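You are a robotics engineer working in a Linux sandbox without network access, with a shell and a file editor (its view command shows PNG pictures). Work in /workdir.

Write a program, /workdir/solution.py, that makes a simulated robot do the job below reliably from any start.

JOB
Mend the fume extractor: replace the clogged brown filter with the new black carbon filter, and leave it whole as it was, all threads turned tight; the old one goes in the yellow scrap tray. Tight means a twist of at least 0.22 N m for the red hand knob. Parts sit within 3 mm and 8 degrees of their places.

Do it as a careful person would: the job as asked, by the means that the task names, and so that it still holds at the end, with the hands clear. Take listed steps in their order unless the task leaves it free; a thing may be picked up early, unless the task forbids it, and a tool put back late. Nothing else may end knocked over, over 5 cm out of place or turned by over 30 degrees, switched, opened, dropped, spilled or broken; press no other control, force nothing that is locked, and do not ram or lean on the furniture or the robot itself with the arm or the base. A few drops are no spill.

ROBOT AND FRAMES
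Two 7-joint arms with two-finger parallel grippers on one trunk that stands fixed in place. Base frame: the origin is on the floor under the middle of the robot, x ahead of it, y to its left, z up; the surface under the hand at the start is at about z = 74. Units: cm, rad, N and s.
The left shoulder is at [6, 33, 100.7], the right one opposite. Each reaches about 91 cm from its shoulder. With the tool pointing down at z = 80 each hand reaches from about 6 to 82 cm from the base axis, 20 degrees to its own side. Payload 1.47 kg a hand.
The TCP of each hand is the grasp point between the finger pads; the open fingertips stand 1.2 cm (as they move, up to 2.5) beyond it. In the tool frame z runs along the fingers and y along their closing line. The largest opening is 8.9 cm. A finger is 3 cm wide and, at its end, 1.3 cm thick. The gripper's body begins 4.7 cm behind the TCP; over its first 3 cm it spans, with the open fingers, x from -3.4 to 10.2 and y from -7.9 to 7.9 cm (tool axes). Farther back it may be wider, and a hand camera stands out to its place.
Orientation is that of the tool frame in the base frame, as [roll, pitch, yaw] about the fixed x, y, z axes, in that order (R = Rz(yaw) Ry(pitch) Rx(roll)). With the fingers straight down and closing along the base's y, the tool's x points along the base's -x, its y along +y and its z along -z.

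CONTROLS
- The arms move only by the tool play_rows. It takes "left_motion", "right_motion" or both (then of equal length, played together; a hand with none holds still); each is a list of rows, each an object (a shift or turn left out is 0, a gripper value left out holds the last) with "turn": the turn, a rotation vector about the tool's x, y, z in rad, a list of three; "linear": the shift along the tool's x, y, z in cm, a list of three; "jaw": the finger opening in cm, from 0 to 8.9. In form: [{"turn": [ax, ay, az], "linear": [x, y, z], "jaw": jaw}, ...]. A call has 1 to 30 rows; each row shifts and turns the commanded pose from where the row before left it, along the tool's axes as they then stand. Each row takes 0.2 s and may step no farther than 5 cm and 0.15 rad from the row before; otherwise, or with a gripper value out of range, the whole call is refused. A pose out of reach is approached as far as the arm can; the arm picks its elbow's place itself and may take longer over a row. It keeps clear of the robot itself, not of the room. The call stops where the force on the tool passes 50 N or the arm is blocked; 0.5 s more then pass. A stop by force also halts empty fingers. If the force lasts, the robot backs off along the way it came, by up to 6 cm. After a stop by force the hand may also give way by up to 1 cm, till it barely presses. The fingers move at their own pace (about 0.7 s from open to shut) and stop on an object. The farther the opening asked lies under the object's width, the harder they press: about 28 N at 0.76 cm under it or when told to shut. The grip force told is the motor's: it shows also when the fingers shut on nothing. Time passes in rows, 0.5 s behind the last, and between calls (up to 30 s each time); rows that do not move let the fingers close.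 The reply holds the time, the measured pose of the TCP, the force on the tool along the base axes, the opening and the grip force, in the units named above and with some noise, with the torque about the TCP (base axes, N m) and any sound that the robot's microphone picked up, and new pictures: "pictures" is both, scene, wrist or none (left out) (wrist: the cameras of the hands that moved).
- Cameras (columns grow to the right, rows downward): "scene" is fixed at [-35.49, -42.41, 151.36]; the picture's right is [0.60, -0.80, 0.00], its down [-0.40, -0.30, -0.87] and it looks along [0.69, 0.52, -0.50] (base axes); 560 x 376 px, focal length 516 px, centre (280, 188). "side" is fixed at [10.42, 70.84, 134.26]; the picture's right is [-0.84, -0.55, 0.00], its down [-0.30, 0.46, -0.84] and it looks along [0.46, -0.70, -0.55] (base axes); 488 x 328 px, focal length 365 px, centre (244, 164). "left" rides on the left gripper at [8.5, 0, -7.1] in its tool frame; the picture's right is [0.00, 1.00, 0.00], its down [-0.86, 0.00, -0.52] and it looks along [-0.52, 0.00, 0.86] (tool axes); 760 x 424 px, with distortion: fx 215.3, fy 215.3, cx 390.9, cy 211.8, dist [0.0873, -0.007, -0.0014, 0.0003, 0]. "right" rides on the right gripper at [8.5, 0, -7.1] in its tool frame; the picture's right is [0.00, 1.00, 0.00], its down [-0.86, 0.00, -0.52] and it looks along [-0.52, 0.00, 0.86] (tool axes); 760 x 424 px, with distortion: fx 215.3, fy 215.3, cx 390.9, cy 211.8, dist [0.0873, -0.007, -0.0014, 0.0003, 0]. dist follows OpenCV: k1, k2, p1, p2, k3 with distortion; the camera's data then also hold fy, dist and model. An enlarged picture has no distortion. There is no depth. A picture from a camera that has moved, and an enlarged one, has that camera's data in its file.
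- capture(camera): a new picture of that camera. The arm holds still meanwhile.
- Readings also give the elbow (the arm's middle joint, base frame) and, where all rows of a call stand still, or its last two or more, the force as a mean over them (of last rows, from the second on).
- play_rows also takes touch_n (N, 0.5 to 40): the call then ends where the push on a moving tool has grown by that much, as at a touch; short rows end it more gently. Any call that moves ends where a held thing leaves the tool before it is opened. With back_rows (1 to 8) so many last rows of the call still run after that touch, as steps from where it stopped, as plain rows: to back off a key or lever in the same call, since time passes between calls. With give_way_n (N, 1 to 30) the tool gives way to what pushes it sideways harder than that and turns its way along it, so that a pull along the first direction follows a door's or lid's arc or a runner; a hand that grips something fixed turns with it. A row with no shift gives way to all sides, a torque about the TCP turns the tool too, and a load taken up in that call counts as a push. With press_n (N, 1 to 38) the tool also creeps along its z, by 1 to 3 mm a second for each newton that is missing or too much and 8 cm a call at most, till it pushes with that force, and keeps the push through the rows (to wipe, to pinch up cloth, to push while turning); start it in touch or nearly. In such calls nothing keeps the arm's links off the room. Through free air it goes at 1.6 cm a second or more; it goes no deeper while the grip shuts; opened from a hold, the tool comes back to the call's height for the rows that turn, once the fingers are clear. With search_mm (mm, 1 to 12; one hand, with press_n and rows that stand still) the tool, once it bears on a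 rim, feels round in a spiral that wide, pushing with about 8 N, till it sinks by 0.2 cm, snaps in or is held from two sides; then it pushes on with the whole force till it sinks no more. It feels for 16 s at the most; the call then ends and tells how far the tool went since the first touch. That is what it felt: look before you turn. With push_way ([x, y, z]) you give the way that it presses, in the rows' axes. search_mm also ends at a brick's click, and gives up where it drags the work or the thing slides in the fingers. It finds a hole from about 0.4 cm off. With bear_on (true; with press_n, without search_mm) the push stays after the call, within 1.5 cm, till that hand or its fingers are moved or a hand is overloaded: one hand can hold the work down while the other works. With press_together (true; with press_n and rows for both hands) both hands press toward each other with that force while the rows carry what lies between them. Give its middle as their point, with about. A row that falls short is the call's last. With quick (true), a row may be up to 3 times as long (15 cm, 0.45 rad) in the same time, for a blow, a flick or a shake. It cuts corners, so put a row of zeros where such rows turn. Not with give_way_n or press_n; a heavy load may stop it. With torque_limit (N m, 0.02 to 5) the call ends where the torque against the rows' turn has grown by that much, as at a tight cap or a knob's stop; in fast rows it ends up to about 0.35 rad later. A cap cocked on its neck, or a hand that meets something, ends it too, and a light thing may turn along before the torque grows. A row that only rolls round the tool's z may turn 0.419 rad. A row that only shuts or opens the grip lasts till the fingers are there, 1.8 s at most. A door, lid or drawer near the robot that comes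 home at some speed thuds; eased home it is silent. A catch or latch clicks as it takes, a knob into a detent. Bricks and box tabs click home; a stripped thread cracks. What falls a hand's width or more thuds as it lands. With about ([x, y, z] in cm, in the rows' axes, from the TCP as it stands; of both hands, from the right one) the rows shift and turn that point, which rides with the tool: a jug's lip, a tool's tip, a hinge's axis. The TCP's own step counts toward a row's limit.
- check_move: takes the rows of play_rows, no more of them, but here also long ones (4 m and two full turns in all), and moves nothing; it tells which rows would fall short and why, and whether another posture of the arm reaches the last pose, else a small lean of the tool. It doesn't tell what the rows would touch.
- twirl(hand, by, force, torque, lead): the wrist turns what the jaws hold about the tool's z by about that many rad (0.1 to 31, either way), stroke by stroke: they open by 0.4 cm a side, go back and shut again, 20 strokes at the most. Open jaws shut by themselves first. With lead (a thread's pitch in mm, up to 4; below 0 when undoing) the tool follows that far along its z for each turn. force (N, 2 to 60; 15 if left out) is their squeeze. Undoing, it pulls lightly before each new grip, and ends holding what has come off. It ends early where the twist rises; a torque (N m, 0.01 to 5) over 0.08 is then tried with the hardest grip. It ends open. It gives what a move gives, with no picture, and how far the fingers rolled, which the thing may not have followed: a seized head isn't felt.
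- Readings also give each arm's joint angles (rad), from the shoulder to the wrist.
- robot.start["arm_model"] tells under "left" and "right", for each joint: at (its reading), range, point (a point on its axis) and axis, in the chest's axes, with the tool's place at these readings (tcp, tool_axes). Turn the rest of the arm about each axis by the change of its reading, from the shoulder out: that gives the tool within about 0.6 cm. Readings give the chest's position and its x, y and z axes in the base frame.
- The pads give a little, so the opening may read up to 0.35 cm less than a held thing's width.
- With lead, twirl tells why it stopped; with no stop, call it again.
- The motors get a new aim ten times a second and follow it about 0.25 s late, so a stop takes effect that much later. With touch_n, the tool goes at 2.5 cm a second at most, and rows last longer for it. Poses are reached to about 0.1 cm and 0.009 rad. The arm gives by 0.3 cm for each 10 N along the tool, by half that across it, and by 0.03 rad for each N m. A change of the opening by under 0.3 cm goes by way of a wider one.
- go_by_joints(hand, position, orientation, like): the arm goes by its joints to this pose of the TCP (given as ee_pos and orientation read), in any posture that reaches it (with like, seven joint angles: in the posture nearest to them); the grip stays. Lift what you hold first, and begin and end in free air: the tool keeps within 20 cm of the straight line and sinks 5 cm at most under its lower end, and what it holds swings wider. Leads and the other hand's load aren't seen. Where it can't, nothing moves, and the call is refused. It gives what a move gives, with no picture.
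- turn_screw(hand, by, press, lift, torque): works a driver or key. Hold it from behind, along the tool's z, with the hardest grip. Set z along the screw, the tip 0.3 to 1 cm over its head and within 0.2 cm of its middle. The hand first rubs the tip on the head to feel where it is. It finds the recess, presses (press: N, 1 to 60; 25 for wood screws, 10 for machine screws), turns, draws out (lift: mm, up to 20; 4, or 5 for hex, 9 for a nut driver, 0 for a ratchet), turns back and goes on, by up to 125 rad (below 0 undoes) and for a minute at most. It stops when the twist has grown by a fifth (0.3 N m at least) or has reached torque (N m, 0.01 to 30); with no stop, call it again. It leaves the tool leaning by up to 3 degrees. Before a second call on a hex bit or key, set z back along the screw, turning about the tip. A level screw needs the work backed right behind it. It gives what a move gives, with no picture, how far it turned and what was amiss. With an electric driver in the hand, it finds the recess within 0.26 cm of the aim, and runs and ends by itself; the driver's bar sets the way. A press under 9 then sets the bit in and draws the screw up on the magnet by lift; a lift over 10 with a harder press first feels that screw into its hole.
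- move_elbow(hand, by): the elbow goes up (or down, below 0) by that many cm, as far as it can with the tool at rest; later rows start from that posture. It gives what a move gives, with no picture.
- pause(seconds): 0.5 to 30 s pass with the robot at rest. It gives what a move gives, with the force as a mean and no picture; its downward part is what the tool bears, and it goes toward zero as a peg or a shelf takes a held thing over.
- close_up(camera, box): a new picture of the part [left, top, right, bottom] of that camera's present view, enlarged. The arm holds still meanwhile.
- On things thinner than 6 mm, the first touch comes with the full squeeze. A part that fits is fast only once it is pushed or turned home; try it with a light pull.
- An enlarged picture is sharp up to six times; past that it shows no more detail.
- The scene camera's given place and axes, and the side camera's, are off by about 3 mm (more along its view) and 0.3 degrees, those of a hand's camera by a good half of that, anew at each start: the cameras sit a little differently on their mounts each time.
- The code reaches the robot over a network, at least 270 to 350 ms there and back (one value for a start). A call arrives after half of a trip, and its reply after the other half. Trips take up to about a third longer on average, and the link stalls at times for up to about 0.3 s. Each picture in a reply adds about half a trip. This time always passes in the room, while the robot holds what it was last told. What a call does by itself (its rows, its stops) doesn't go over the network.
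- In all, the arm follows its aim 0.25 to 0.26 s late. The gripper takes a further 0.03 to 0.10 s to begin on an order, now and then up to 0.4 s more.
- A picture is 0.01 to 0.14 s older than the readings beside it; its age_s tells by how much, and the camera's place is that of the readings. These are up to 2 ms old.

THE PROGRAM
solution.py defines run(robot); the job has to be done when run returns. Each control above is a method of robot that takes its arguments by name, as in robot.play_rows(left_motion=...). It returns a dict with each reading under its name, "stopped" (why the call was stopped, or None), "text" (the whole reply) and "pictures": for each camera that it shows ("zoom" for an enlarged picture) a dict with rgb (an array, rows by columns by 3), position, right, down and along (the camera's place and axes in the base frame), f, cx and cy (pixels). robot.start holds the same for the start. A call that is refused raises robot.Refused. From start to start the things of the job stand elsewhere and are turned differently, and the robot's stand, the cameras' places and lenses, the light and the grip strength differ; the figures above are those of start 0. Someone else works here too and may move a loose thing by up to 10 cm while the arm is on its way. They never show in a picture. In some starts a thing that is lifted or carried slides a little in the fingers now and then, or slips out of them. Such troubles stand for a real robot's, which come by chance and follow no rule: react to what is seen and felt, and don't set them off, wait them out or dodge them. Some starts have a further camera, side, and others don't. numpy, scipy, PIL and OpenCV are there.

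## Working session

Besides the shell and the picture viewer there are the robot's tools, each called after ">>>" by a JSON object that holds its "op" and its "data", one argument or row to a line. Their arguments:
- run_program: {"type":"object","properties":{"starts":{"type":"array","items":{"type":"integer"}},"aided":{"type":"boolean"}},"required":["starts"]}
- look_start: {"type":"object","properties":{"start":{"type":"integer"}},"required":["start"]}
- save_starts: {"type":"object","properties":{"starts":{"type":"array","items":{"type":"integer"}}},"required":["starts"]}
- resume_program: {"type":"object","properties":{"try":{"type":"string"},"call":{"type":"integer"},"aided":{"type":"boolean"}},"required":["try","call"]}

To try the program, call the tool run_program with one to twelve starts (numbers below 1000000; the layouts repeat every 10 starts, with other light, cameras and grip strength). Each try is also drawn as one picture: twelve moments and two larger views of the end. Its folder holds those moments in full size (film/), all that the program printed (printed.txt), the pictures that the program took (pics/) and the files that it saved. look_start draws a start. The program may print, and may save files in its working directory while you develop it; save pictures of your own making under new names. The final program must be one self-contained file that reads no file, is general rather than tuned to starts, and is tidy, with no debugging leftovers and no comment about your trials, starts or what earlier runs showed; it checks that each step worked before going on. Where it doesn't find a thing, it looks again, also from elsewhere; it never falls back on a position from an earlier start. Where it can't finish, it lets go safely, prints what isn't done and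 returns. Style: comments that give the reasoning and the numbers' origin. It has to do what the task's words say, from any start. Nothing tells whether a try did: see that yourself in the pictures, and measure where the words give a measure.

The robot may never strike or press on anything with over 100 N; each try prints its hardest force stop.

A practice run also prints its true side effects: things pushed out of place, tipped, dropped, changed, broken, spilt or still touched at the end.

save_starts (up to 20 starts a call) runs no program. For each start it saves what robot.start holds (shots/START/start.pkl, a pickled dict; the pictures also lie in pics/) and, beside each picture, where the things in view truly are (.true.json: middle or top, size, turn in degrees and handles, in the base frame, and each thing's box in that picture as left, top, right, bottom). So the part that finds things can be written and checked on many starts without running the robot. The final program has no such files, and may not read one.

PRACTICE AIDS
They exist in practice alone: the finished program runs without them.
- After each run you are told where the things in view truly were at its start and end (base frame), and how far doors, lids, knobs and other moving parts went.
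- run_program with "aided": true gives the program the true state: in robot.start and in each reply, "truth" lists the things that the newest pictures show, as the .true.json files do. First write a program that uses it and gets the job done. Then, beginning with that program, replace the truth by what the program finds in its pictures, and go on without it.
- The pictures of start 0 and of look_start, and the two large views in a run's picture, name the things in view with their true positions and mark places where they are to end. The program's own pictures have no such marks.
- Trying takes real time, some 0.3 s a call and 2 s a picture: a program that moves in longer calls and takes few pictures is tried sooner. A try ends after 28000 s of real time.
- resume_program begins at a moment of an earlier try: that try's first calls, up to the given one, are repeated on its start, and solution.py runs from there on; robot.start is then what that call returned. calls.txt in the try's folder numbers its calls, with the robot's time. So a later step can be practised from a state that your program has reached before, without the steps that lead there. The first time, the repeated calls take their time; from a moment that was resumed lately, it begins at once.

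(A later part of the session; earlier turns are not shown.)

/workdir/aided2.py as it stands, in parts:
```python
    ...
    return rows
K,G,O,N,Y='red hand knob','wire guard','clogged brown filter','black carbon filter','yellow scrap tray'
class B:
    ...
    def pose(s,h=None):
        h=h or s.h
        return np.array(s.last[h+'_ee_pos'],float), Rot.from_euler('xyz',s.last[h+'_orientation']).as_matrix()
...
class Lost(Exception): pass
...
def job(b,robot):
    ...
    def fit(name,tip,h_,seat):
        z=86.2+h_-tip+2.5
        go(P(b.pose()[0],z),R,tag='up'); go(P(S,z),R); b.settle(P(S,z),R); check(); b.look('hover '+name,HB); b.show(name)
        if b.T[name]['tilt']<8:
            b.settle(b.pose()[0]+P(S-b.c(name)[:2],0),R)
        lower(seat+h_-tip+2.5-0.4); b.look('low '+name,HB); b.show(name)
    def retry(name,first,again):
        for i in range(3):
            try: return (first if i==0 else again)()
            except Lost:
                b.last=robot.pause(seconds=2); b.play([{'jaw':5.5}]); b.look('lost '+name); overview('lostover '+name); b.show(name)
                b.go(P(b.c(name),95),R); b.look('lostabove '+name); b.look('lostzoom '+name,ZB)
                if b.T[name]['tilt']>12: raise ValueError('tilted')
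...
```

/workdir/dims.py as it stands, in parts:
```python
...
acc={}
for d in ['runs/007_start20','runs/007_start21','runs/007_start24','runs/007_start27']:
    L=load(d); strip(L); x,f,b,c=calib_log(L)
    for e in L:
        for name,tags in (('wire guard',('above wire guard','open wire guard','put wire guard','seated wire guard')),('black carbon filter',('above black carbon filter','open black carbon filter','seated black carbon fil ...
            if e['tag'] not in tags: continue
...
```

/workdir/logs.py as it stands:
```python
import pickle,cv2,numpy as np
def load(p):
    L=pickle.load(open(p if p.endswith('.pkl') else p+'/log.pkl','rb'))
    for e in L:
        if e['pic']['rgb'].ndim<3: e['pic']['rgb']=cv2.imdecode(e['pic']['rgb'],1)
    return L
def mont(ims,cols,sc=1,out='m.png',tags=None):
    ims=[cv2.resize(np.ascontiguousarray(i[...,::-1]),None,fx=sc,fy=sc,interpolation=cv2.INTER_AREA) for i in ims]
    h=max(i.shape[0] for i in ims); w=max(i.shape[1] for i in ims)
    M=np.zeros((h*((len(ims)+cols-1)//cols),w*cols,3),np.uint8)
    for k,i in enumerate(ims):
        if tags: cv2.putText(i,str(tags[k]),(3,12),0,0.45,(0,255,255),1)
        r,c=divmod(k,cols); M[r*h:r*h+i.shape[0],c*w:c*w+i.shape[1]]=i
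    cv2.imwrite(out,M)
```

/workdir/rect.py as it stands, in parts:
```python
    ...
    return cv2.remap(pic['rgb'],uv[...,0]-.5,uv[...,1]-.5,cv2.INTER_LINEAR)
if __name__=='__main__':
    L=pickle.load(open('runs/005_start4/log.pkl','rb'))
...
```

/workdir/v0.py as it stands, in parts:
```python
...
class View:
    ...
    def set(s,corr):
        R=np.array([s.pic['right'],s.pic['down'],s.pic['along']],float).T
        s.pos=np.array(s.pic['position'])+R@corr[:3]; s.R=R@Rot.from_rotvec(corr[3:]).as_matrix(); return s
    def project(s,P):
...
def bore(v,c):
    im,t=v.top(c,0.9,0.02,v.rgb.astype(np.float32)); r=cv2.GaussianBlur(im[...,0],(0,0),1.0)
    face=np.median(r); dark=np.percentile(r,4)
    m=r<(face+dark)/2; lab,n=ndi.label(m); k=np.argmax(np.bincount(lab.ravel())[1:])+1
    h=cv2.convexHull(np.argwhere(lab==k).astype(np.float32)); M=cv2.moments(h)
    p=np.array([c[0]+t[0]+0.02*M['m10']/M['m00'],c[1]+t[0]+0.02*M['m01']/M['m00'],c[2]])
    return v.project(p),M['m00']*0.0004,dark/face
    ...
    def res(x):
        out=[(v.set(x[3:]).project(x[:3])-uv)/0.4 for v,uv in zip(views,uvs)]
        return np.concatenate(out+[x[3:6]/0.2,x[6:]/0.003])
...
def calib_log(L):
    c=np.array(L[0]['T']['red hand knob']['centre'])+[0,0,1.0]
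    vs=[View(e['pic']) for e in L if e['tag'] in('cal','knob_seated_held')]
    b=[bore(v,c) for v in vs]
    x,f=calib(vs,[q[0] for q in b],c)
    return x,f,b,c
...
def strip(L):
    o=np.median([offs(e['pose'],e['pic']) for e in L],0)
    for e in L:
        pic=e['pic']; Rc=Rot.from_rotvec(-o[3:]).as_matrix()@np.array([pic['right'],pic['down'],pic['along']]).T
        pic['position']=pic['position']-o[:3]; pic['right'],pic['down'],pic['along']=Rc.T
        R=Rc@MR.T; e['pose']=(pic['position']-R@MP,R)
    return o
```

```bash
cd /workdir; cat > p1.py <<'EOF'
"""Change the filter of the fume extractor with one hand and its camera.

From the bottom up, the extractor's stud carries the filter, the wire guard and the red hand knob.
The hand unscrews the knob, lays knob and guard on the mat, puts the brown filter in the scrap tray
and builds the stack up again round the black filter. Each part is found afresh before it is
gripped, by fitting a model of its edges to a picture; the same fit tells how the part sits in the
fingers and whether it has come to rest where it should.

Units are cm, rad and N. Sizes of things were measured in the hand camera's pictures.
"""
from dataclasses import dataclass, field

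import cv2
import numpy as np
from scipy import ndimage
from scipy.optimize import least_squares
from scipy.spatial.transform import Rotation

# ------------------------------------------------------------------------------------- geometry

UP = np.array([0.0, 0.0, 1.0])
SIXTH = np.pi / 3  # the guard has six spokes and the knob six lobes


def turn(vector):
    """Rotation matrix of a rotation vector, or of each in an array of them."""
    return Rotation.from_rotvec(vector).as_matrix()


def length(vector):
    return np.linalg.norm(vector, axis=-1)


def unit(vector):
    return vector / np.maximum(length(vector), 1e-9)[..., None]


def wrap(angle, period=2 * np.pi):
    return (angle + period / 2) % period - period / 2


def at(xy, z):
    return np.array([xy[0], xy[1], z], float)


def circle(count):
    """Level unit vectors, evenly spread."""
    angle = np.arange(count) * 2 * np.pi / count
    return np.stack([np.cos(angle), np.sin(angle), 0 * angle], -1)


def lean(axis):
    """The shortest rotation that takes the vertical to this axis."""
    about = np.cross(UP, axis)
    return turn(unit(about) * np.arctan2(length(about), axis[2]))


@dataclass
class Pose:
    """A place and three axes, the columns of R. A part's place is the middle of its underside."""
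    p: np.ndarray
    R: np.ndarray = field(default_factory=lambda: np.eye(3))

    def __matmul__(self, other):
        return Pose(self.point(other.p), self.R @ other.R)

    def inverse(self):
        return Pose(-self.p @ self.R, self.R.T)

    def point(self, local):
        return self.p + np.asarray(local) @ self.R.T

    def shifted(self, by):
        return Pose(self.p + by, self.R)

    @property
    def axis(self):
        return self.R[:, 2]

    @property
    def tilt(self):
        return np.arccos(np.clip(self.axis[2], -1, 1))

    @property
    def spin(self):
        level = lean(self.axis).T @ self.R
        return np.arctan2(level[1, 0], level[0, 0])


# ---------------------------------------------------------------------------------------- parts

# What an edge looks like, going outward across it: any change of colour, the start of blue, the
# end of a dark hole, a thin wire, the end of red, and the end of red where only an outline shows.
STEP, BLUE, HOLE, WIRE, RED, FLANK = range(6)


def edge(kind, points, tangents, outward, faces):
    """Rows that describe points of an edge; faces are the normals of the two faces meeting there."""
    columns = np.broadcast_arrays(points, tangents, outward, *faces)
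    return np.column_stack([*columns, np.full(len(points), kind)])


def ring(kind, radius, z, count, face=UP):
    out = circle(count)
    faces = (UP, -UP) if kind == WIRE else (face, out if kind in (STEP, RED) else face)
    outward = out + face if kind == RED else out
    return edge(kind, out * np.reshape(radius, (-1, 1)) + z * UP, np.cross(UP, out), outward, faces)


def filter_edges():
    """A disc with a blue rim 0.25 wide, and a blue hub with a bore."""
    return [ring(BLUE, 5.25, 1.0, 60), ring(STEP, 1.2, 2.6, 24), ring(HOLE, 0.36, 2.6, 12)]


def guard_edges():
    """A dome of four wire rings and six spokes, and a hub with a bore."""
    dome = [(2.2, 1.9), (3.3, 1.65), (4.4, 1.05), (5.4, 0.12)]
    rows = [ring(STEP, 1.2, 2.9, 24), ring(HOLE, 0.36, 2.9, 12)]
    rows += [ring(WIRE, radius, z, 24) @ spun(np.pi / 24) for radius, z in dome]
    out = circle(6)
    for (r0, z0), (r1, z1) in zip(dome, dome[1:]):
        middle = out * (r0 + r1) / 2 + UP * (z0 + z1) / 2
        rows.append(edge(WIRE, middle, unit(out * (r1 - r0) + UP * (z1 - z0)), np.cross(UP, out), (UP, -UP)))
    return rows


def spun(angle):
    """Multiplier that turns the rows of an edge about the part's axis."""
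    matrix = np.eye(16)
    matrix[:15, :15] = np.kron(np.eye(5), turn(UP * angle).T)
    return matrix


def knob_edges():
    """A prism 2 high whose radius swings from 1.80 at a lobe to 1.66 between two, with a bore."""
    radius = 1.73 + 0.07 * np.cos(np.arange(36) * SIXTH)
    rows = [ring(RED, radius, 2.0, 36), ring(RED, radius, 0.0, 36, -UP),
            ring(HOLE, 0.305, 2.0, 12), ring(HOLE, 0.305, 0.0, 12, -UP)]
    out = circle(6)
    flanks = (out @ turn(UP * SIXTH / 2), out @ turn(-UP * SIXTH / 2))
    return rows + [edge(FLANK, 1.8 * out + z * UP, UP, out, flanks) for z in (0.5, 1.0, 1.5)]


@dataclass(eq=False)
class Part:
    name: str
    edges: np.ndarray
    radius: float
    height: float
    mark: float  # height of the middle of what gives the part away in a picture
    width: float  # of the hub or knob that is gripped
    depth: float  # how far the fingertips reach down past its top
    seat: float  # height of its underside over the table when it sits on the stud


KNOB = Part("red hand knob", np.vstack(knob_edges()), 1.8, 2.0, 1.0, 3.5, 1.7, 10.45)
GUARD = Part("wire guard", np.vstack(guard_edges()), 5.6, 2.9, 2.9, 2.3, 0.85, 7.55)
OLD = Part("brown filter", np.vstack(filter_edges()), 5.5, 2.6, 1.8, 2.3, 1.3, 6.6)
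NEW = Part("black filter", OLD.edges, 5.5, 2.6, 1.8, 2.3, 1.3, 6.6)

# -------------------------------------------------------------------------------------- pictures

# The hand camera in the tool frame, from the robot's description; columns: right, down, along.
MOUNT = Pose(np.array([8.5, 0.0, -7.1]), np.array([[0, -0.8559, -0.5172], [1, 0, 0], [0, -0.5172, 0.8559]]))
TIP = 2.5  # fingertips beyond the TCP when they are nearly shut


def camera_pose(picture):
    return Pose(np.array(picture["position"], float),
                np.array([picture["right"], picture["down"], picture["along"]], float).T)


def blueness(rgb):
    """About 0.4 on the filters' rim and hub, and 0.15 at most on the pale blue mat."""
    return (rgb[..., 2] - rgb[..., 0]) / (rgb[..., 2] + rgb[..., 0] + 20)


def redness(rgb):
    """0.4 to 0.65 on the knob, even where it shines pink, and near or under 0 on brown and yellow."""
    red, green, blue = np.moveaxis(rgb, -1, 0)
    return (red - green - np.maximum(green - blue, 0)) / (red + 20)


def yellowness(rgb):
    """About 0.55 on the tray, and 0.25 at most on the brown filter."""
    red, green, blue = np.moveaxis(rgb, -1, 0)
    return (np.minimum(red, 1.3 * green) - blue) / (red + blue + 20)


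class View:
    """A picture with the pose of its camera and, for a hand camera, that of the tool."""

    def __init__(self, picture, camera, tool=None, gap=0.0):
        self.rgb = picture["rgb"].astype(np.float32)
        self.camera, self.tool, self.gap = camera, tool, gap
        self.focal = np.array([picture["f"], picture.get("fy", picture["f"])])
        self.centre = np.array([picture["cx"], picture["cy"]]) - 0.5  # a pixel's middle is at +0.5
        self.dist = picture.get("dist")

    def project(self, points):
        local = (points - self.camera.p) @ self.camera.R
        xy = local[..., :2] / np.maximum(local[..., 2:], 0.1)
        if self.dist is not None:
            k1, k2, p1, p2, k3 = self.dist
            x, y = xy[..., 0], xy[..., 1]
            r2 = np.minimum(x * x + y * y, 6.0)  # the polynomial folds back far outside the picture
            gain = 1 + r2 * (k1 + r2 * (k2 + r2 * k3))
            xy = np.stack([x * gain + 2 * p1 * x * y + p2 * (r2 + 2 * x * x),
                           y * gain + 2 * p2 * x * y + p1 * (r2 + 2 * y * y)], -1)
        return xy * self.focal + self.centre

    def scale(self, points):
        """Pixels for each cm at these points."""
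        return self.focal[0] / np.maximum((points - self.camera.p) @ self.camera.R[:, 2], 1.0)

    def read(self, pixels, image=None):
        """Values at an array of pixel positions, rows by columns by 2; zero outside the picture."""
        return cv2.remap(self.rgb if image is None else image, pixels.astype(np.float32), None, cv2.INTER_LINEAR)

    def plan(self, middle, half, cell):
        """The picture as it falls on a level square round a point, and the places of the cells."""
        steps = np.arange(-half, half + cell / 2, cell)
        x, y = np.meshgrid(steps, steps, indexing="ij")
        places = middle + np.stack([x, y, 0 * x], -1)
        blur = max(0.4 * cell * float(self.scale(middle)), 0.5)
        return self.read(self.project(places), cv2.GaussianBlur(self.rgb, (0, 0), min(blur, 4.0))), places

    def along_ray(self, point, z):
        """Where the line of sight through a point has this height, or each of these heights."""
        ray = point - self.camera.p
        return self.camera.p + np.multiply.outer((z - self.camera.p[2]) / ray[2], ray)

    def shows(self, points):
        """Which points lie in the picture and not behind a finger."""
        pixels = self.project(points)
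        shown = np.all((pixels > 3) & (pixels < np.array(self.rgb.shape[1::-1]) - 4), -1)
        if self.tool is not None:
            local = self.tool.inverse().point(points)
            for x in (1.5, 0.0, -1.5):  # a finger is 3 wide, and thickens from 1.3 at its end
                share = (MOUNT.p[0] - x) / np.maximum(MOUNT.p[0] - local[..., 0], 1e-3)
                crossing = MOUNT.p + share[..., None] * (local - MOUNT.p)
                aside, back = np.abs(crossing[..., 1]) - self.gap / 2, TIP - crossing[..., 2]
                shown &= ~((share < 1) & (back > 0) & (aside > 0) & (aside < 1.3 + 0.5 * back))
        return shown

    def grain(self, scale):
        """Which way edges run at each pixel, as cosine and sine of twice their normal's angle."""
        image = cv2.GaussianBlur(self.rgb, (0, 0), max(0.7, 0.04 * scale))
        gx, gy = (cv2.Sobel(image, cv2.CV_32F, dx, 1 - dx, scale=1 / 8) for dx in (1, 0))
        xx, yy, xy = (cv2.GaussianBlur((a * b).sum(-1), (0, 0), 0.13 * scale)
                      for a, b in ((gx, gx), (gy, gy), (gx, gy)))
        total = xx + yy + (45 / scale) ** 2 + 1.0  # keeps noise and soft shadows from counting
        return np.dstack([(xx - yy) / total, 2 * xy / total])


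# ---------------------------------------------------------------------------------- finding parts

@dataclass
class Sighting:
    pose: Pose
    quality: float  # share of the edges in view that the picture bears out


def edges_in_view(view, part, pose):
    """The edge points that should show: places in the part, picture normals and kinds."""
    local, kinds = part.edges[:, :3], part.edges[:, 15].astype(int)
    points = pose.point(local)
    tangent, outward, face_a, face_b = (part.edges[:, i:i + 3] @ pose.R.T for i in (3, 6, 9, 12))
    to_camera = unit(view.camera.p - points)
    facing_a, facing_b = (face_a * to_camera).sum(1), (face_b * to_camera).sum(1)
    faces_seen = (facing_a > 0).astype(int) + (facing_b > 0)
    keep = (faces_seen > 0) & view.shows(points) & ~((kinds == FLANK) & (faces_seen == 2))
    keep &= (kinds != HOLE) | (facing_a > 0.35)  # a bore seen at a glancing angle is a mere slit
    kinds = np.where((kinds == RED) & (faces_seen == 2), STEP, np.where(kinds == FLANK, RED, kinds))
    pixels = view.project(points)
    along = unit(view.project(points + 0.02 * tangent) - pixels)
    normals = np.stack([along[:, 1], -along[:, 0]], -1)
    normals *= np.where(((view.project(points + 0.02 * outward) - pixels) * normals).sum(1) < 0, -1, 1)[:, None]
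    return local[keep], normals[keep], kinds[keep]


def find_edges(view, points, normals, kinds, reach):
    """Look across each edge, up to reach; gives where it shows best, in pixels, and how clearly.

    A clearness of 1 is about the faintest real edge: 8 grey levels, or 0.1 in hue.
    """
    pitch, half_wire = 0.025, 4
    count = int(reach / pitch) + 12
    offsets = np.arange(-count, count + 1) * pitch
    scale = view.scale(points)[:, None]
    pixels = view.project(points)
    line = pixels[:, None] + (offsets * scale)[..., None] * normals[:, None]
    side = (0.06 * scale * normals[:, ::-1] * [1, -1])[:, None]
    colours = sum(view.read(line + k * side) for k in (-1, 0, 1)) / 3
    sigma = max(1.5, 0.7 / (pitch * float(scale.mean())))
    blur = np.hypot(sigma, 1.0 / (pitch * float(scale.mean())))

    def rise(values):
        return ndimage.gaussian_filter1d(values, sigma, axis=1, order=1) * blur * np.sqrt(2 * np.pi)

    change = rise(colours)
    both_sides = -(np.roll(change, half_wire, 1) * np.roll(change, -half_wire, 1)).sum(-1)
    responses = np.stack([length(change) / 14, rise(blueness(colours)) / 0.1, change.sum(-1) / 20,
                          np.sqrt(np.maximum(both_sides, 0)) / 14, -rise(redness(colours)) / 0.15])
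    response = responses[kinds, np.arange(len(kinds))]
    favoured = np.sqrt(np.maximum(response, 0)) * np.exp(-0.5 * (offsets / reach) ** 2)
    peak = (response >= np.roll(response, 1, 1)) & (response >= np.roll(response, -1, 1))
    favoured *= peak & (np.abs(offsets) <= reach)
    best = np.clip(favoured.argmax(1), 1, 2 * count - 1)
    before, top, after = (response[np.arange(len(best)), best + k] for k in (-1, 0, 1))
    offset = offsets[best] + pitch * np.clip((after - before) / np.maximum(4 * top - 2 * (before + after), 1e-6), -1, 1)
    return pixels + offset[:, None] * scale * normals, top * (favoured.max(1) > 0)


def refine(view, part, guess, play=2.0, sway=0.3):
    """Draw a part's edges onto those of the picture. play and sway: how sure the guess is, cm and rad."""
    middle = UP * part.mark

    def moved(x):
        R = turn(x[3:]) @ guess.R
        return Pose(guess.point(middle) + x[:3] - R @ middle, R)

    x = np.zeros(6)
    doubt = np.array([play] * 3 + [sway] * 3)
    for reach in (0.5, 0.4, 0.3, 0.2, 0.15, 0.15):
        local, normals, kinds = edges_in_view(view, part, moved(x))
        if len(local) < 0.2 * len(part.edges):
            return Sighting(guess, 0.0)
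        points = moved(x).point(local)
        scale = view.scale(points)
        found, clearness = find_edges(view, points, normals, kinds, reach)

        def misses(y):
            return ((view.project(moved(y).point(local)) - found) * normals).sum(1) / scale

        slope = np.stack([(misses(x + 1e-3 * e) - misses(x)) / 1e-3 for e in np.eye(6)], 1)
        for _ in range(4):  # an edge is good to 0.05 cm; those far off count less and less
            miss = misses(x)
            weight = np.clip(clearness, 0, 1) ** 2 / (1 + (miss / (0.3 * reach)) ** 2) ** 2 / 0.05 ** 2
            x = x - np.linalg.solve(slope.T @ (weight[:, None] * slope) + np.diag(doubt ** -2.0),
                                    slope.T @ (weight * miss) + x / doubt ** 2)
    borne_out = (np.abs(misses(x)) < np.maximum(0.07, 0.8 / scale)) & (clearness > 0.7)
    return Sighting(moved(x), float(borne_out.mean()))


def agreement(view, grain, edges, places, axes):
    """For many poses at once: how well the picture's grain runs along these edges."""
    points = places[:, None] + edges[:, :3] @ axes.transpose(0, 2, 1)
    tangent, face_a, face_b = (edges[:, i:i + 3] @ axes.transpose(0, 2, 1) for i in (3, 9, 12))
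    to_camera = view.camera.p - points
    seen = ((face_a * to_camera).sum(-1) > 0) | ((face_b * to_camera).sum(-1) > 0)
    pixels = view.project(points)
    u, v = np.moveaxis(unit(view.project(points + 0.05 * tangent) - pixels), -1, 0)
    cosine, sine = np.moveaxis(view.read(pixels, grain), -1, 0)
    return (seen * (cosine * (v * v - u * u) - sine * 2 * u * v)).sum(1) / np.maximum(seen.sum(1), 1)


def marks(view, part, middle, half):
    """Points on the lines of sight to what may be this part: red blobs, blue hubs or pale hubs with a hole."""
    cell = 0.1
    image, places = view.plan(middle, half, cell)
    if part is GUARD:
        grey = np.log(image.sum(-1) + 30)
        around = [np.roll(grey, np.round(0.75 * way[:2] / cell).astype(int), (0, 1)) for way in circle(8)]
        around = np.sort(around, 0)
        score = around[0] - ndimage.gaussian_filter(grey, 1.0) - 0.5 * (around[6] - around[0])
        score *= ndimage.uniform_filter(np.abs(blueness(image)), 15) < 0.2
        floor = 0.03
    else:
        mask = redness(image) > 0.25 if part is KNOB else blueness(image) > 0.27
        score = ndimage.gaussian_filter(ndimage.distance_transform_edt(ndimage.binary_fill_holes(
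            ndimage.binary_opening(mask, iterations=4) if part is KNOB else
            ndimage.binary_opening(ndimage.binary_closing(mask, iterations=5), iterations=7))), 3.0) * cell
        floor = 0.6
    peaks = (score == ndimage.maximum_filter(score, 21)) & (score > floor)
    return places[peaks][np.argsort(-score[peaks])[:8]]


def leanings(part):
    """Orientations worth trying: discs lean by 55 degrees at most, the knob may lie any way."""
    step, most = (0.26, np.pi / 2) if part is KNOB else (0.14, 0.98)
    vectors = [tilt * way for tilt in np.arange(0, most + 0.01, step)
               for way in circle(max(1, round(2 * np.pi * np.sin(tilt) / step)))]
    return turn(np.array(vectors))


def best_spin(view, grain, part, pose):
    axes = pose.R @ turn(np.outer(np.arange(-15, 15) * SIXTH / 30, UP))
    scores = agreement(view, grain, part.edges, np.tile(pose.p, (len(axes), 1)), axes)
    return Pose(pose.p, axes[scores.argmax()])


def sightings(view, part, points, heights, axes):
    """Fit the part on each line of sight, from the best of these heights and orientations."""
    found = []
    for point in points:
        grain = view.grain(float(view.scale(point)))
        tried = np.tile(axes, (len(heights), 1, 1))
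        places = np.repeat(view.along_ray(point, heights), len(axes), 0) - part.mark * tried[:, :, 2]
        scores = agreement(view, grain, part.edges[::2], places, tried)
        fits = [refine(view, part, Pose(places[i], tried[i])) for i in np.argsort(-scores)[:4]]
        best = max(fits, key=lambda fit: fit.quality)
        found.append(refine(view, part, best_spin(view, grain, part, best.pose)))
    return sorted(found, key=lambda fit: -fit.quality)


def is_brown(view, pose):
    """Whether a filter's face is brown: red less blue over their sum is 0.28 on it, and 0 on carbon."""
    points = pose.point(np.vstack([radius * circle(24) + UP for radius in (2.8, 3.8, 4.6)]))
    colours = view.read(view.project(points)[None])[0][view.shows(points)]
    return len(colours) > 0 and np.median(-blueness(colours)) > 0.11
EOF
cat > tv.py <<'EOF'
import sys,time,glob
from p1 import *
import v0,logs
np.set_printoptions(precision=2,suppress=True,linewidth=170)
NM={'red hand knob':KNOB,'wire guard':GUARD,'clogged brown filter':OLD,'black carbon filter':NEW}
def views(run):
    L=logs.load(run); v0.strip(L); x=v0.calib_log(L)[0]
    corr=Pose(x[3:6],turn(x[6:]))
    for e in L:
        e['v']=View(e['pic'],camera_pose(e['pic'])@corr,Pose(*e['pose']),e['gap'])
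    return L
def draw(v,part,pose,col=(0,255,0),im=None):
    im=v.rgb.astype(np.uint8).copy() if im is None else im
    l,n,k=edges_in_view(v,part,pose)
    for u in v.project(pose.point(l)): cv2.circle(im,(int(u[0]*16),int(u[1]*16)),24,col,-1,cv2.LINE_AA,4)
    return im
def err(part,pose,t):
    return np.r_[pose.point(UP*part.height/2)-t['centre'],np.degrees(pose.tilt)-t['tilt']]
if __name__=='__main__':
    rng=np.random.default_rng(0); res={}; ims=[];tags=[]
    for run in sorted(glob.glob('runs/007_*')):
        for e in views(run):
            w=e['tag'].split(' ',1)
            if len(w)<2 or w[1] not in NM: continue
            part=NM[w[1]]; t=e['T'][w[1]]; v=e['v']
            if w[0] in('lost','lostover','carry'): continue
            g=Pose(np.array(t['centre'])-UP*part.height/2+rng.normal(0,0.15,3),turn(rng.normal(0,0.03,3)))
            t0=time.time()
            s=refine(v,part,g); s=refine(v,part,best_spin(v,v.grain(float(v.scale(g.p))),part,s.pose))
            res.setdefault(e['tag'],[]).append(np.r_[err(part,s.pose,t),s.quality,time.time()-t0,np.degrees(wrap(s.pose.spin-np.radians(t['yaw']),SIXTH))])
            if run.endswith('21') and w[0] in('above','hover','held'): ims.append(draw(v,part,s.pose)[:,130:630]); tags.append(e['tag'])
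    for k in sorted(res,key=lambda k:k.split(' ',1)[::-1]):
        a=np.array(res[k]); print(f'{k:28s}',len(a),'mean',a[:,:4].mean(0),'max',np.abs(a[:,:4]).max(0),'q',np.r_[a[:,4].min(),a[:,4].mean()],'t %.2f'%a[:,5].mean(),'spin',np.r_[a[:,6].min(),a[:,6].max()].round())
    logs.mont(ims,4,0.85,tags=tags)
EOF
python3 tv.py
```

```text
above black carbon filter    9 mean [0.16 0.   0.12 1.49] max [ 1.49  0.07  0.95 11.1 ] q [0.82 0.98] t 0.11 spin [-27.  26.]
held black carbon filter     9 mean [-0.02 -0.01  0.04  0.14] max [0.1  0.07 0.12 0.71] q [0.96 0.98] t 0.11 spin [-30.  28.]
high black carbon filter     9 mean [ 0.18 -0.01 -0.62  0.49] max [0.28 0.13 0.77 0.83] q [0.89 0.95] t 0.12 spin [-24.  28.]
hover black carbon filter    9 mean [-0.01  0.01  0.04  0.17] max [0.08 0.07 0.1  0.64] q [0.97 0.99] t 0.11 spin [-25.  28.]
low black carbon filter      9 mean [-0.02 -0.01  0.04  0.12] max [0.07 0.06 0.15 0.57] q [0.89 0.92] t 0.10 spin [-26.  14.]
open black carbon filter     9 mean [-0.03 -0.    0.04  0.31] max [0.07 0.05 0.11 0.43] q [1. 1.] t 0.11 spin [-29.  29.]
seated black carbon filter   9 mean [0.02 0.   0.01 0.3 ] max [0.05 0.07 0.11 0.38] q [0.94 0.96] t 0.10 spin [-28.  28.]
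above clogged brown filter   10 mean [-0.05 -0.01  0.12  0.13] max [0.08 0.03 0.19 0.25] q [0.95 0.96] t 0.11 spin [-21.  18.]
held clogged brown filter    10 mean [-0.06  0.01  0.08  0.11] max [0.1  0.06 0.17 0.4 ] q [0.95 0.96] t 0.11 spin [-30.  28.]
high clogged brown filter    10 mean [-0.01 -0.    0.    0.48] max [0.05 0.02 0.1  0.65] q [0.97 0.99] t 0.12 spin [-30.  27.]
lostabove clogged brown filter 1 mean [ 0.04  0.   -0.11  0.77] max [0.04 0.   0.11 0.77] q [1. 1.] t 0.11 spin [-11. -11.]
lostzoom clogged brown filter 1 mean [-0.06 -0.01  0.27  0.4 ] max [0.06 0.01 0.27 0.4 ] q [1. 1.] t 0.09 spin [-6. -6.]
open clogged brown filter    10 mean [-0.05 -0.01  0.08  0.14] max [0.09 0.05 0.16 0.27] q [0.94 0.94] t 0.11 spin [-17.  27.]
put clogged brown filter     9 mean [-0.04 -0.    0.11  0.15] max [0.09 0.06 0.18 0.28] q [1. 1.] t 0.11 spin [-8. 29.]
above red hand knob          8 mean [ 0.4  -0.02 -0.44  6.21] max [0.48 0.19 0.56 7.36] q [0.61 0.65] t 0.10 spin [-15.  11.]
held red hand knob           18 mean [ 0.27  0.01 -0.22  1.52] max [0.67 0.25 0.6  5.1 ] q [0.58 0.68] t 0.11 spin [-15.  16.]
high red hand knob           8 mean [ 0.1  -0.01  0.19 10.62] max [ 0.36  0.09  0.59 13.27] q [0.64 0.8 ] t 0.11 spin [-17.  21.]
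hover red hand knob          8 mean [ 0.15  0.01 -0.14  3.67] max [ 0.31  0.24  0.21 21.11] q [0.5  0.61] t 0.10 spin [-12.  11.]
low red hand knob            8 mean [ 0.44  0.01 -0.39  3.55] max [0.7  0.3  0.62 5.91] q [0.55 0.59] t 0.10 spin [-16.   2.]
open red hand knob           8 mean [ 0.12  0.01 -0.07  0.96] max [0.16 0.08 0.19 1.19] q [0.8  0.81] t 0.10 spin [-6.  5.]
put red hand knob            10 mean [ 0.31  0.03 -0.29  9.97] max [ 0.49  0.21  0.58 25.42] q [0.62 0.65] t 0.10 spin [-10.  14.]
above wire guard             19 mean [ 0.02 -0.01  0.03  0.17] max [0.11 0.07 0.14 0.54] q [0.85 0.89] t 0.12 spin [-1.  0.]
held wire guard              19 mean [0.   0.01 0.05 0.47] max [0.06 0.06 0.18 1.29] q [0.78 0.83] t 0.11 spin [-1.  1.]
high wire guard              19 mean [-0.01  0.01  0.08  0.49] max [0.07 0.05 0.17 1.34] q [0.73 0.85] t 0.13 spin [-0.  1.]
hover wire guard             8 mean [ 0.01 -0.    0.03  0.56] max [0.04 0.06 0.1  0.88] q [0.8  0.85] t 0.11 spin [-0.  1.]
low wire guard               8 mean [0.02 0.03 0.01 0.55] max [0.08 0.07 0.12 1.49] q [0.76 0.8 ] t 0.12 spin [-0.  0.]
open wire guard              19 mean [ 0.02 -0.01 -0.    0.84] max [0.1  0.05 0.13 1.8 ] q [0.77 0.83] t 0.12 spin [-1.  1.]
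put wire guard               10 mean [0.03 0.01 0.01 0.2 ] max [0.1  0.05 0.1  0.37] q [0.88 0.89] t 0.12 spin [-0.  0.]
seated wire guard            8 mean [0.   0.02 0.03 0.14] max [0.09 0.07 0.11 0.27] q [0.88 0.9 ] t 0.13 spin [-0.  0.]
```

View /workdir/m.png

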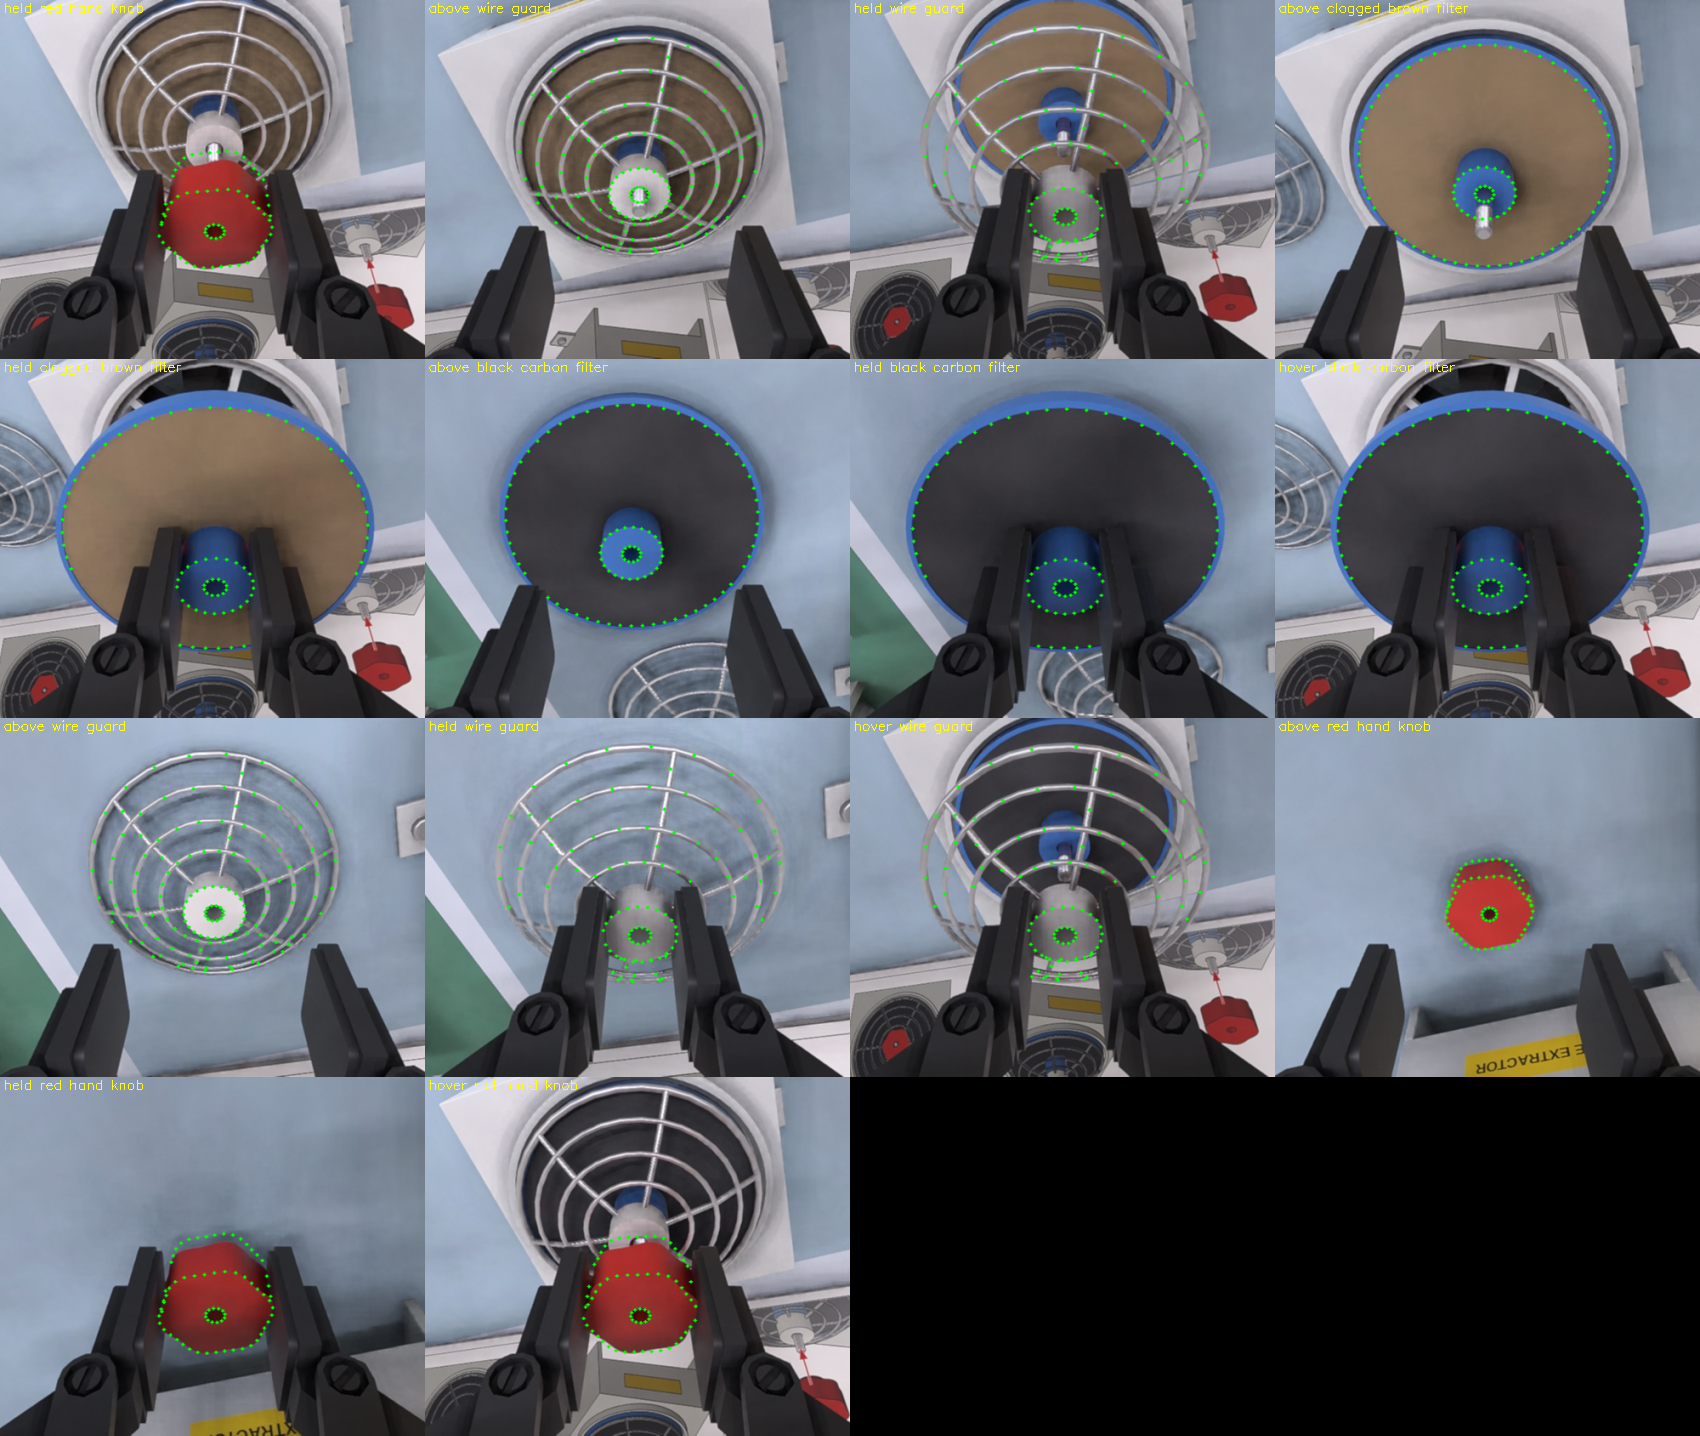

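```bash
cd /workdir; cat > t2.py <<'EOF'
from tv import *
ims=[];tags=[]
for run in ('runs/007_start21','runs/007_start23'):
    L=views(run)
    for i,e in enumerate(L):
        if i in (3,5) or e['tag'] in('open red hand knob','hover red hand knob','carry red hand knob'):
            t=e['T']['red hand knob']; v=e['v']; c=np.array(t['centre']); u=v.project(c); s=v.scale(c)
            M=np.array([[s*6/420,0,u[0]-3*s],[0,s*6/420,u[1]-3*s]])
            im=cv2.warpAffine(e['pic']['rgb'],M,(420,420),flags=cv2.WARP_INVERSE_MAP|cv2.INTER_CUBIC)
            im=(255*(im/255)**0.7).astype(np.uint8)
            pose=Pose(c-UP,turn(UP*np.radians(t['yaw'])))
            l,n,k=edges_in_view(v,KNOB,pose)
            for q in (v.project(pose.point(l))-M[:,2])/M[0,0]: cv2.circle(im,(int(q[0]),int(q[1])),1,(0,255,0),-1)
            ims.append(im); tags.append(e['tag'])
logs.mont(ims[:8],4,1,tags=tags)
EOF
python3 t2.py
```

```text
(no output)
```

View /workdir/m.png

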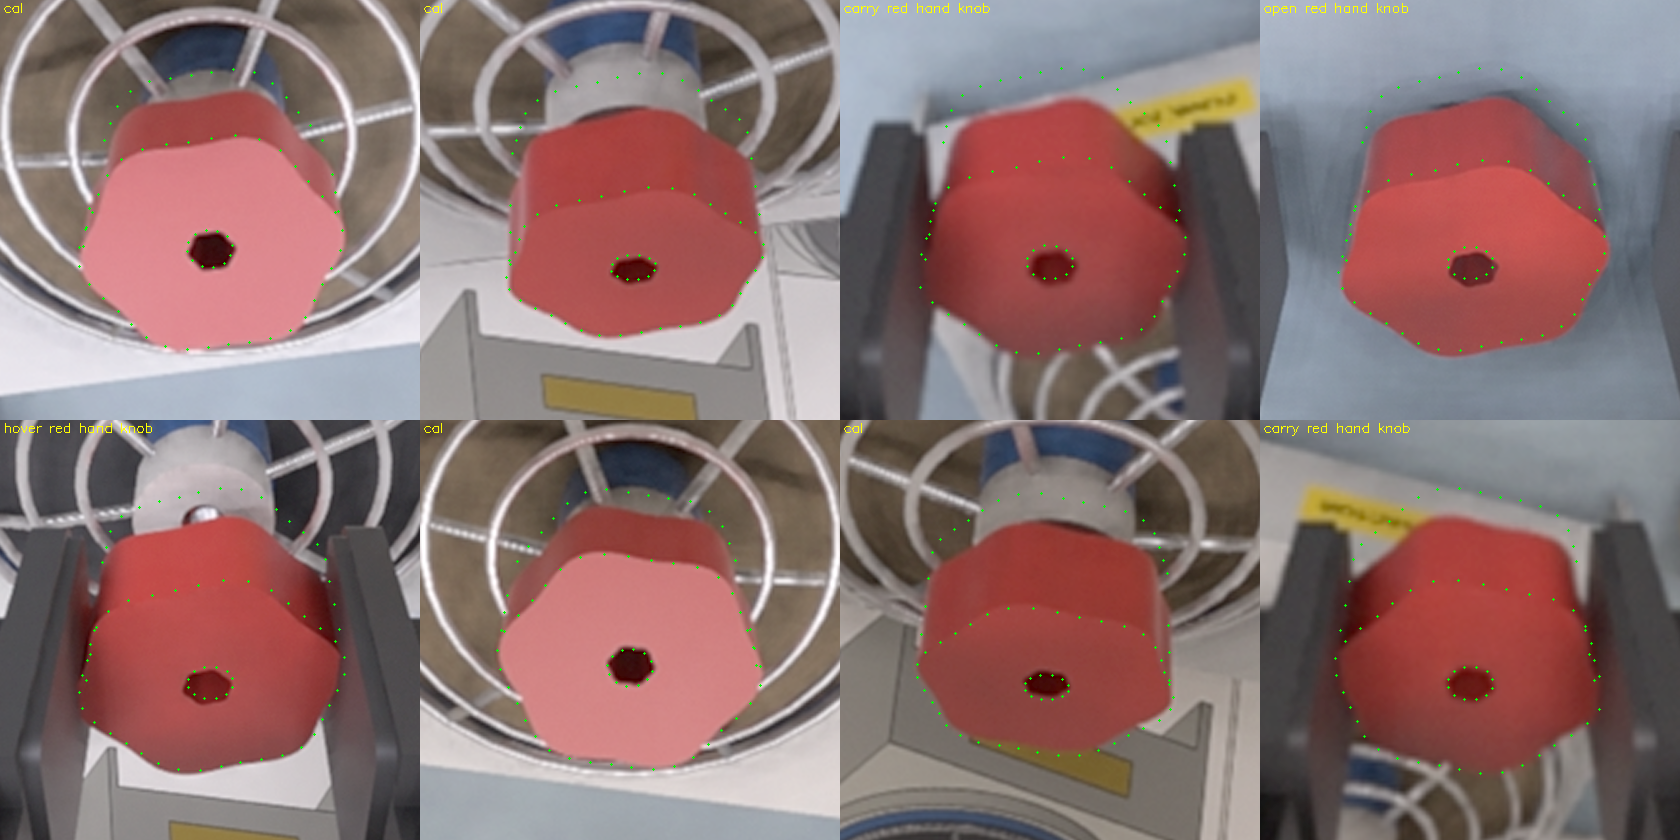

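```bash
cd /workdir; python3 - <<'EOF'
s=open('p1.py').read()
s=s.replace('''    responses = np.stack([length(change) / 14, rise(blueness(colours)) / 0.1, change.sum(-1) / 20,
                          np.sqrt(np.maximum(both_sides, 0)) / 14, -rise(redness(colours)) / 0.15])''','''    responses = np.stack([length(change) / 14, change @ [-1, 0, 1] / 15, change.sum(-1) / 20,
                          np.sqrt(np.maximum(both_sides, 0)) / 14, change @ [-1, 1.5, -0.5] / 25])''')
open('p1.py','w').write(s)
EOF
cat > t3.py <<'EOF'
from tv import *
import p1
E=[]
for run in sorted(glob.glob('runs/007_*'))[:6]:
    for e in views(run):
        if e['tag'] in('cal','open red hand knob','hover red hand knob','above red hand knob','knob_seated_held','held red hand knob'): E.append(e)
def model(zb,r0,a):
    radius = r0 + a * np.cos(np.arange(36) * SIXTH)
    rows = [ring(RED, radius, 2.0, 36), ring(RED, radius, zb, 36, -UP), ring(HOLE, 0.305, 2.0, 12)]
    out = circle(6)
    flanks = (out @ turn(UP * SIXTH / 2), out @ turn(-UP * SIXTH / 2))
    return np.vstack(rows + [edge(FLANK, (r0+a) * out + z * UP, UP, out, flanks) for z in (0.95,1.3,1.65)])
for zb,r0,a in [(0.5,1.73,.07),(0.6,1.73,.07),(0.7,1.73,.07),(0.6,1.71,.07),(0.6,1.75,.07),(0.6,1.73,.09),(0.6,1.73,.05)]:
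    KNOB.edges=model(zb,r0,a); A=[]
    for e in E:
        t=e['T']['red hand knob']; v=e['v']
        g=Pose(np.array(t['centre'])-UP,turn(UP*np.radians(t['yaw'])))
        s=refine(v,KNOB,g); A.append(np.r_[(s.pose.point(UP)-t['centre'])@v.tool.R,np.degrees(s.pose.tilt)-t['tilt'],s.quality])
    A=np.array(A); print(zb,r0,a,A.mean(0),A.std(0),np.abs(A).max(0),A[:,4].min())
EOF
python3 t3.py; python3 -c "
from logs import *
L=load('runs/007_start22')
mont([L[5]['pic']['rgb'][220:422,0:560],L[4]['pic']['rgb'][130:330,0:250]],1,2.5)"
```

```text
0.5 1.73 0.07 [-0.17  0.    0.16  0.82  0.92] [0.07 0.03 0.07 0.5  0.04] [0.31 0.06 0.33 2.47 1.  ] 0.8260869565217391
0.6 1.73 0.07 [-0.09  0.    0.09  0.54  0.94] [0.04 0.02 0.06 0.44 0.05] [0.17 0.06 0.21 1.86 1.  ] 0.8428571428571429
0.7 1.73 0.07 [-0.01  0.    0.01  0.72  0.93] [0.03 0.02 0.05 0.52 0.06] [0.09 0.06 0.13 1.47 1.  ] 0.8260869565217391
0.6 1.71 0.07 [-0.01  0.   -0.03  0.56  0.94] [0.04 0.02 0.07 0.46 0.05] [0.1  0.06 0.18 2.11 1.  ] 0.8428571428571429
0.6 1.75 0.07 [-0.17  0.    0.21  0.53  0.94] [0.05 0.03 0.07 0.44 0.05] [0.26 0.06 0.38 1.66 1.  ] 0.8405797101449275
0.6 1.73 0.09 [-0.1   0.    0.11  0.38  0.95] [0.03 0.02 0.06 0.41 0.05] [0.16 0.06 0.27 1.82 1.  ] 0.8285714285714286
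0.6 1.73 0.05 [-0.07 -0.    0.05  0.94  0.91] [0.06 0.03 0.07 0.5  0.05] [0.2  0.06 0.19 1.98 1.  ] 0.8059701492537313
```

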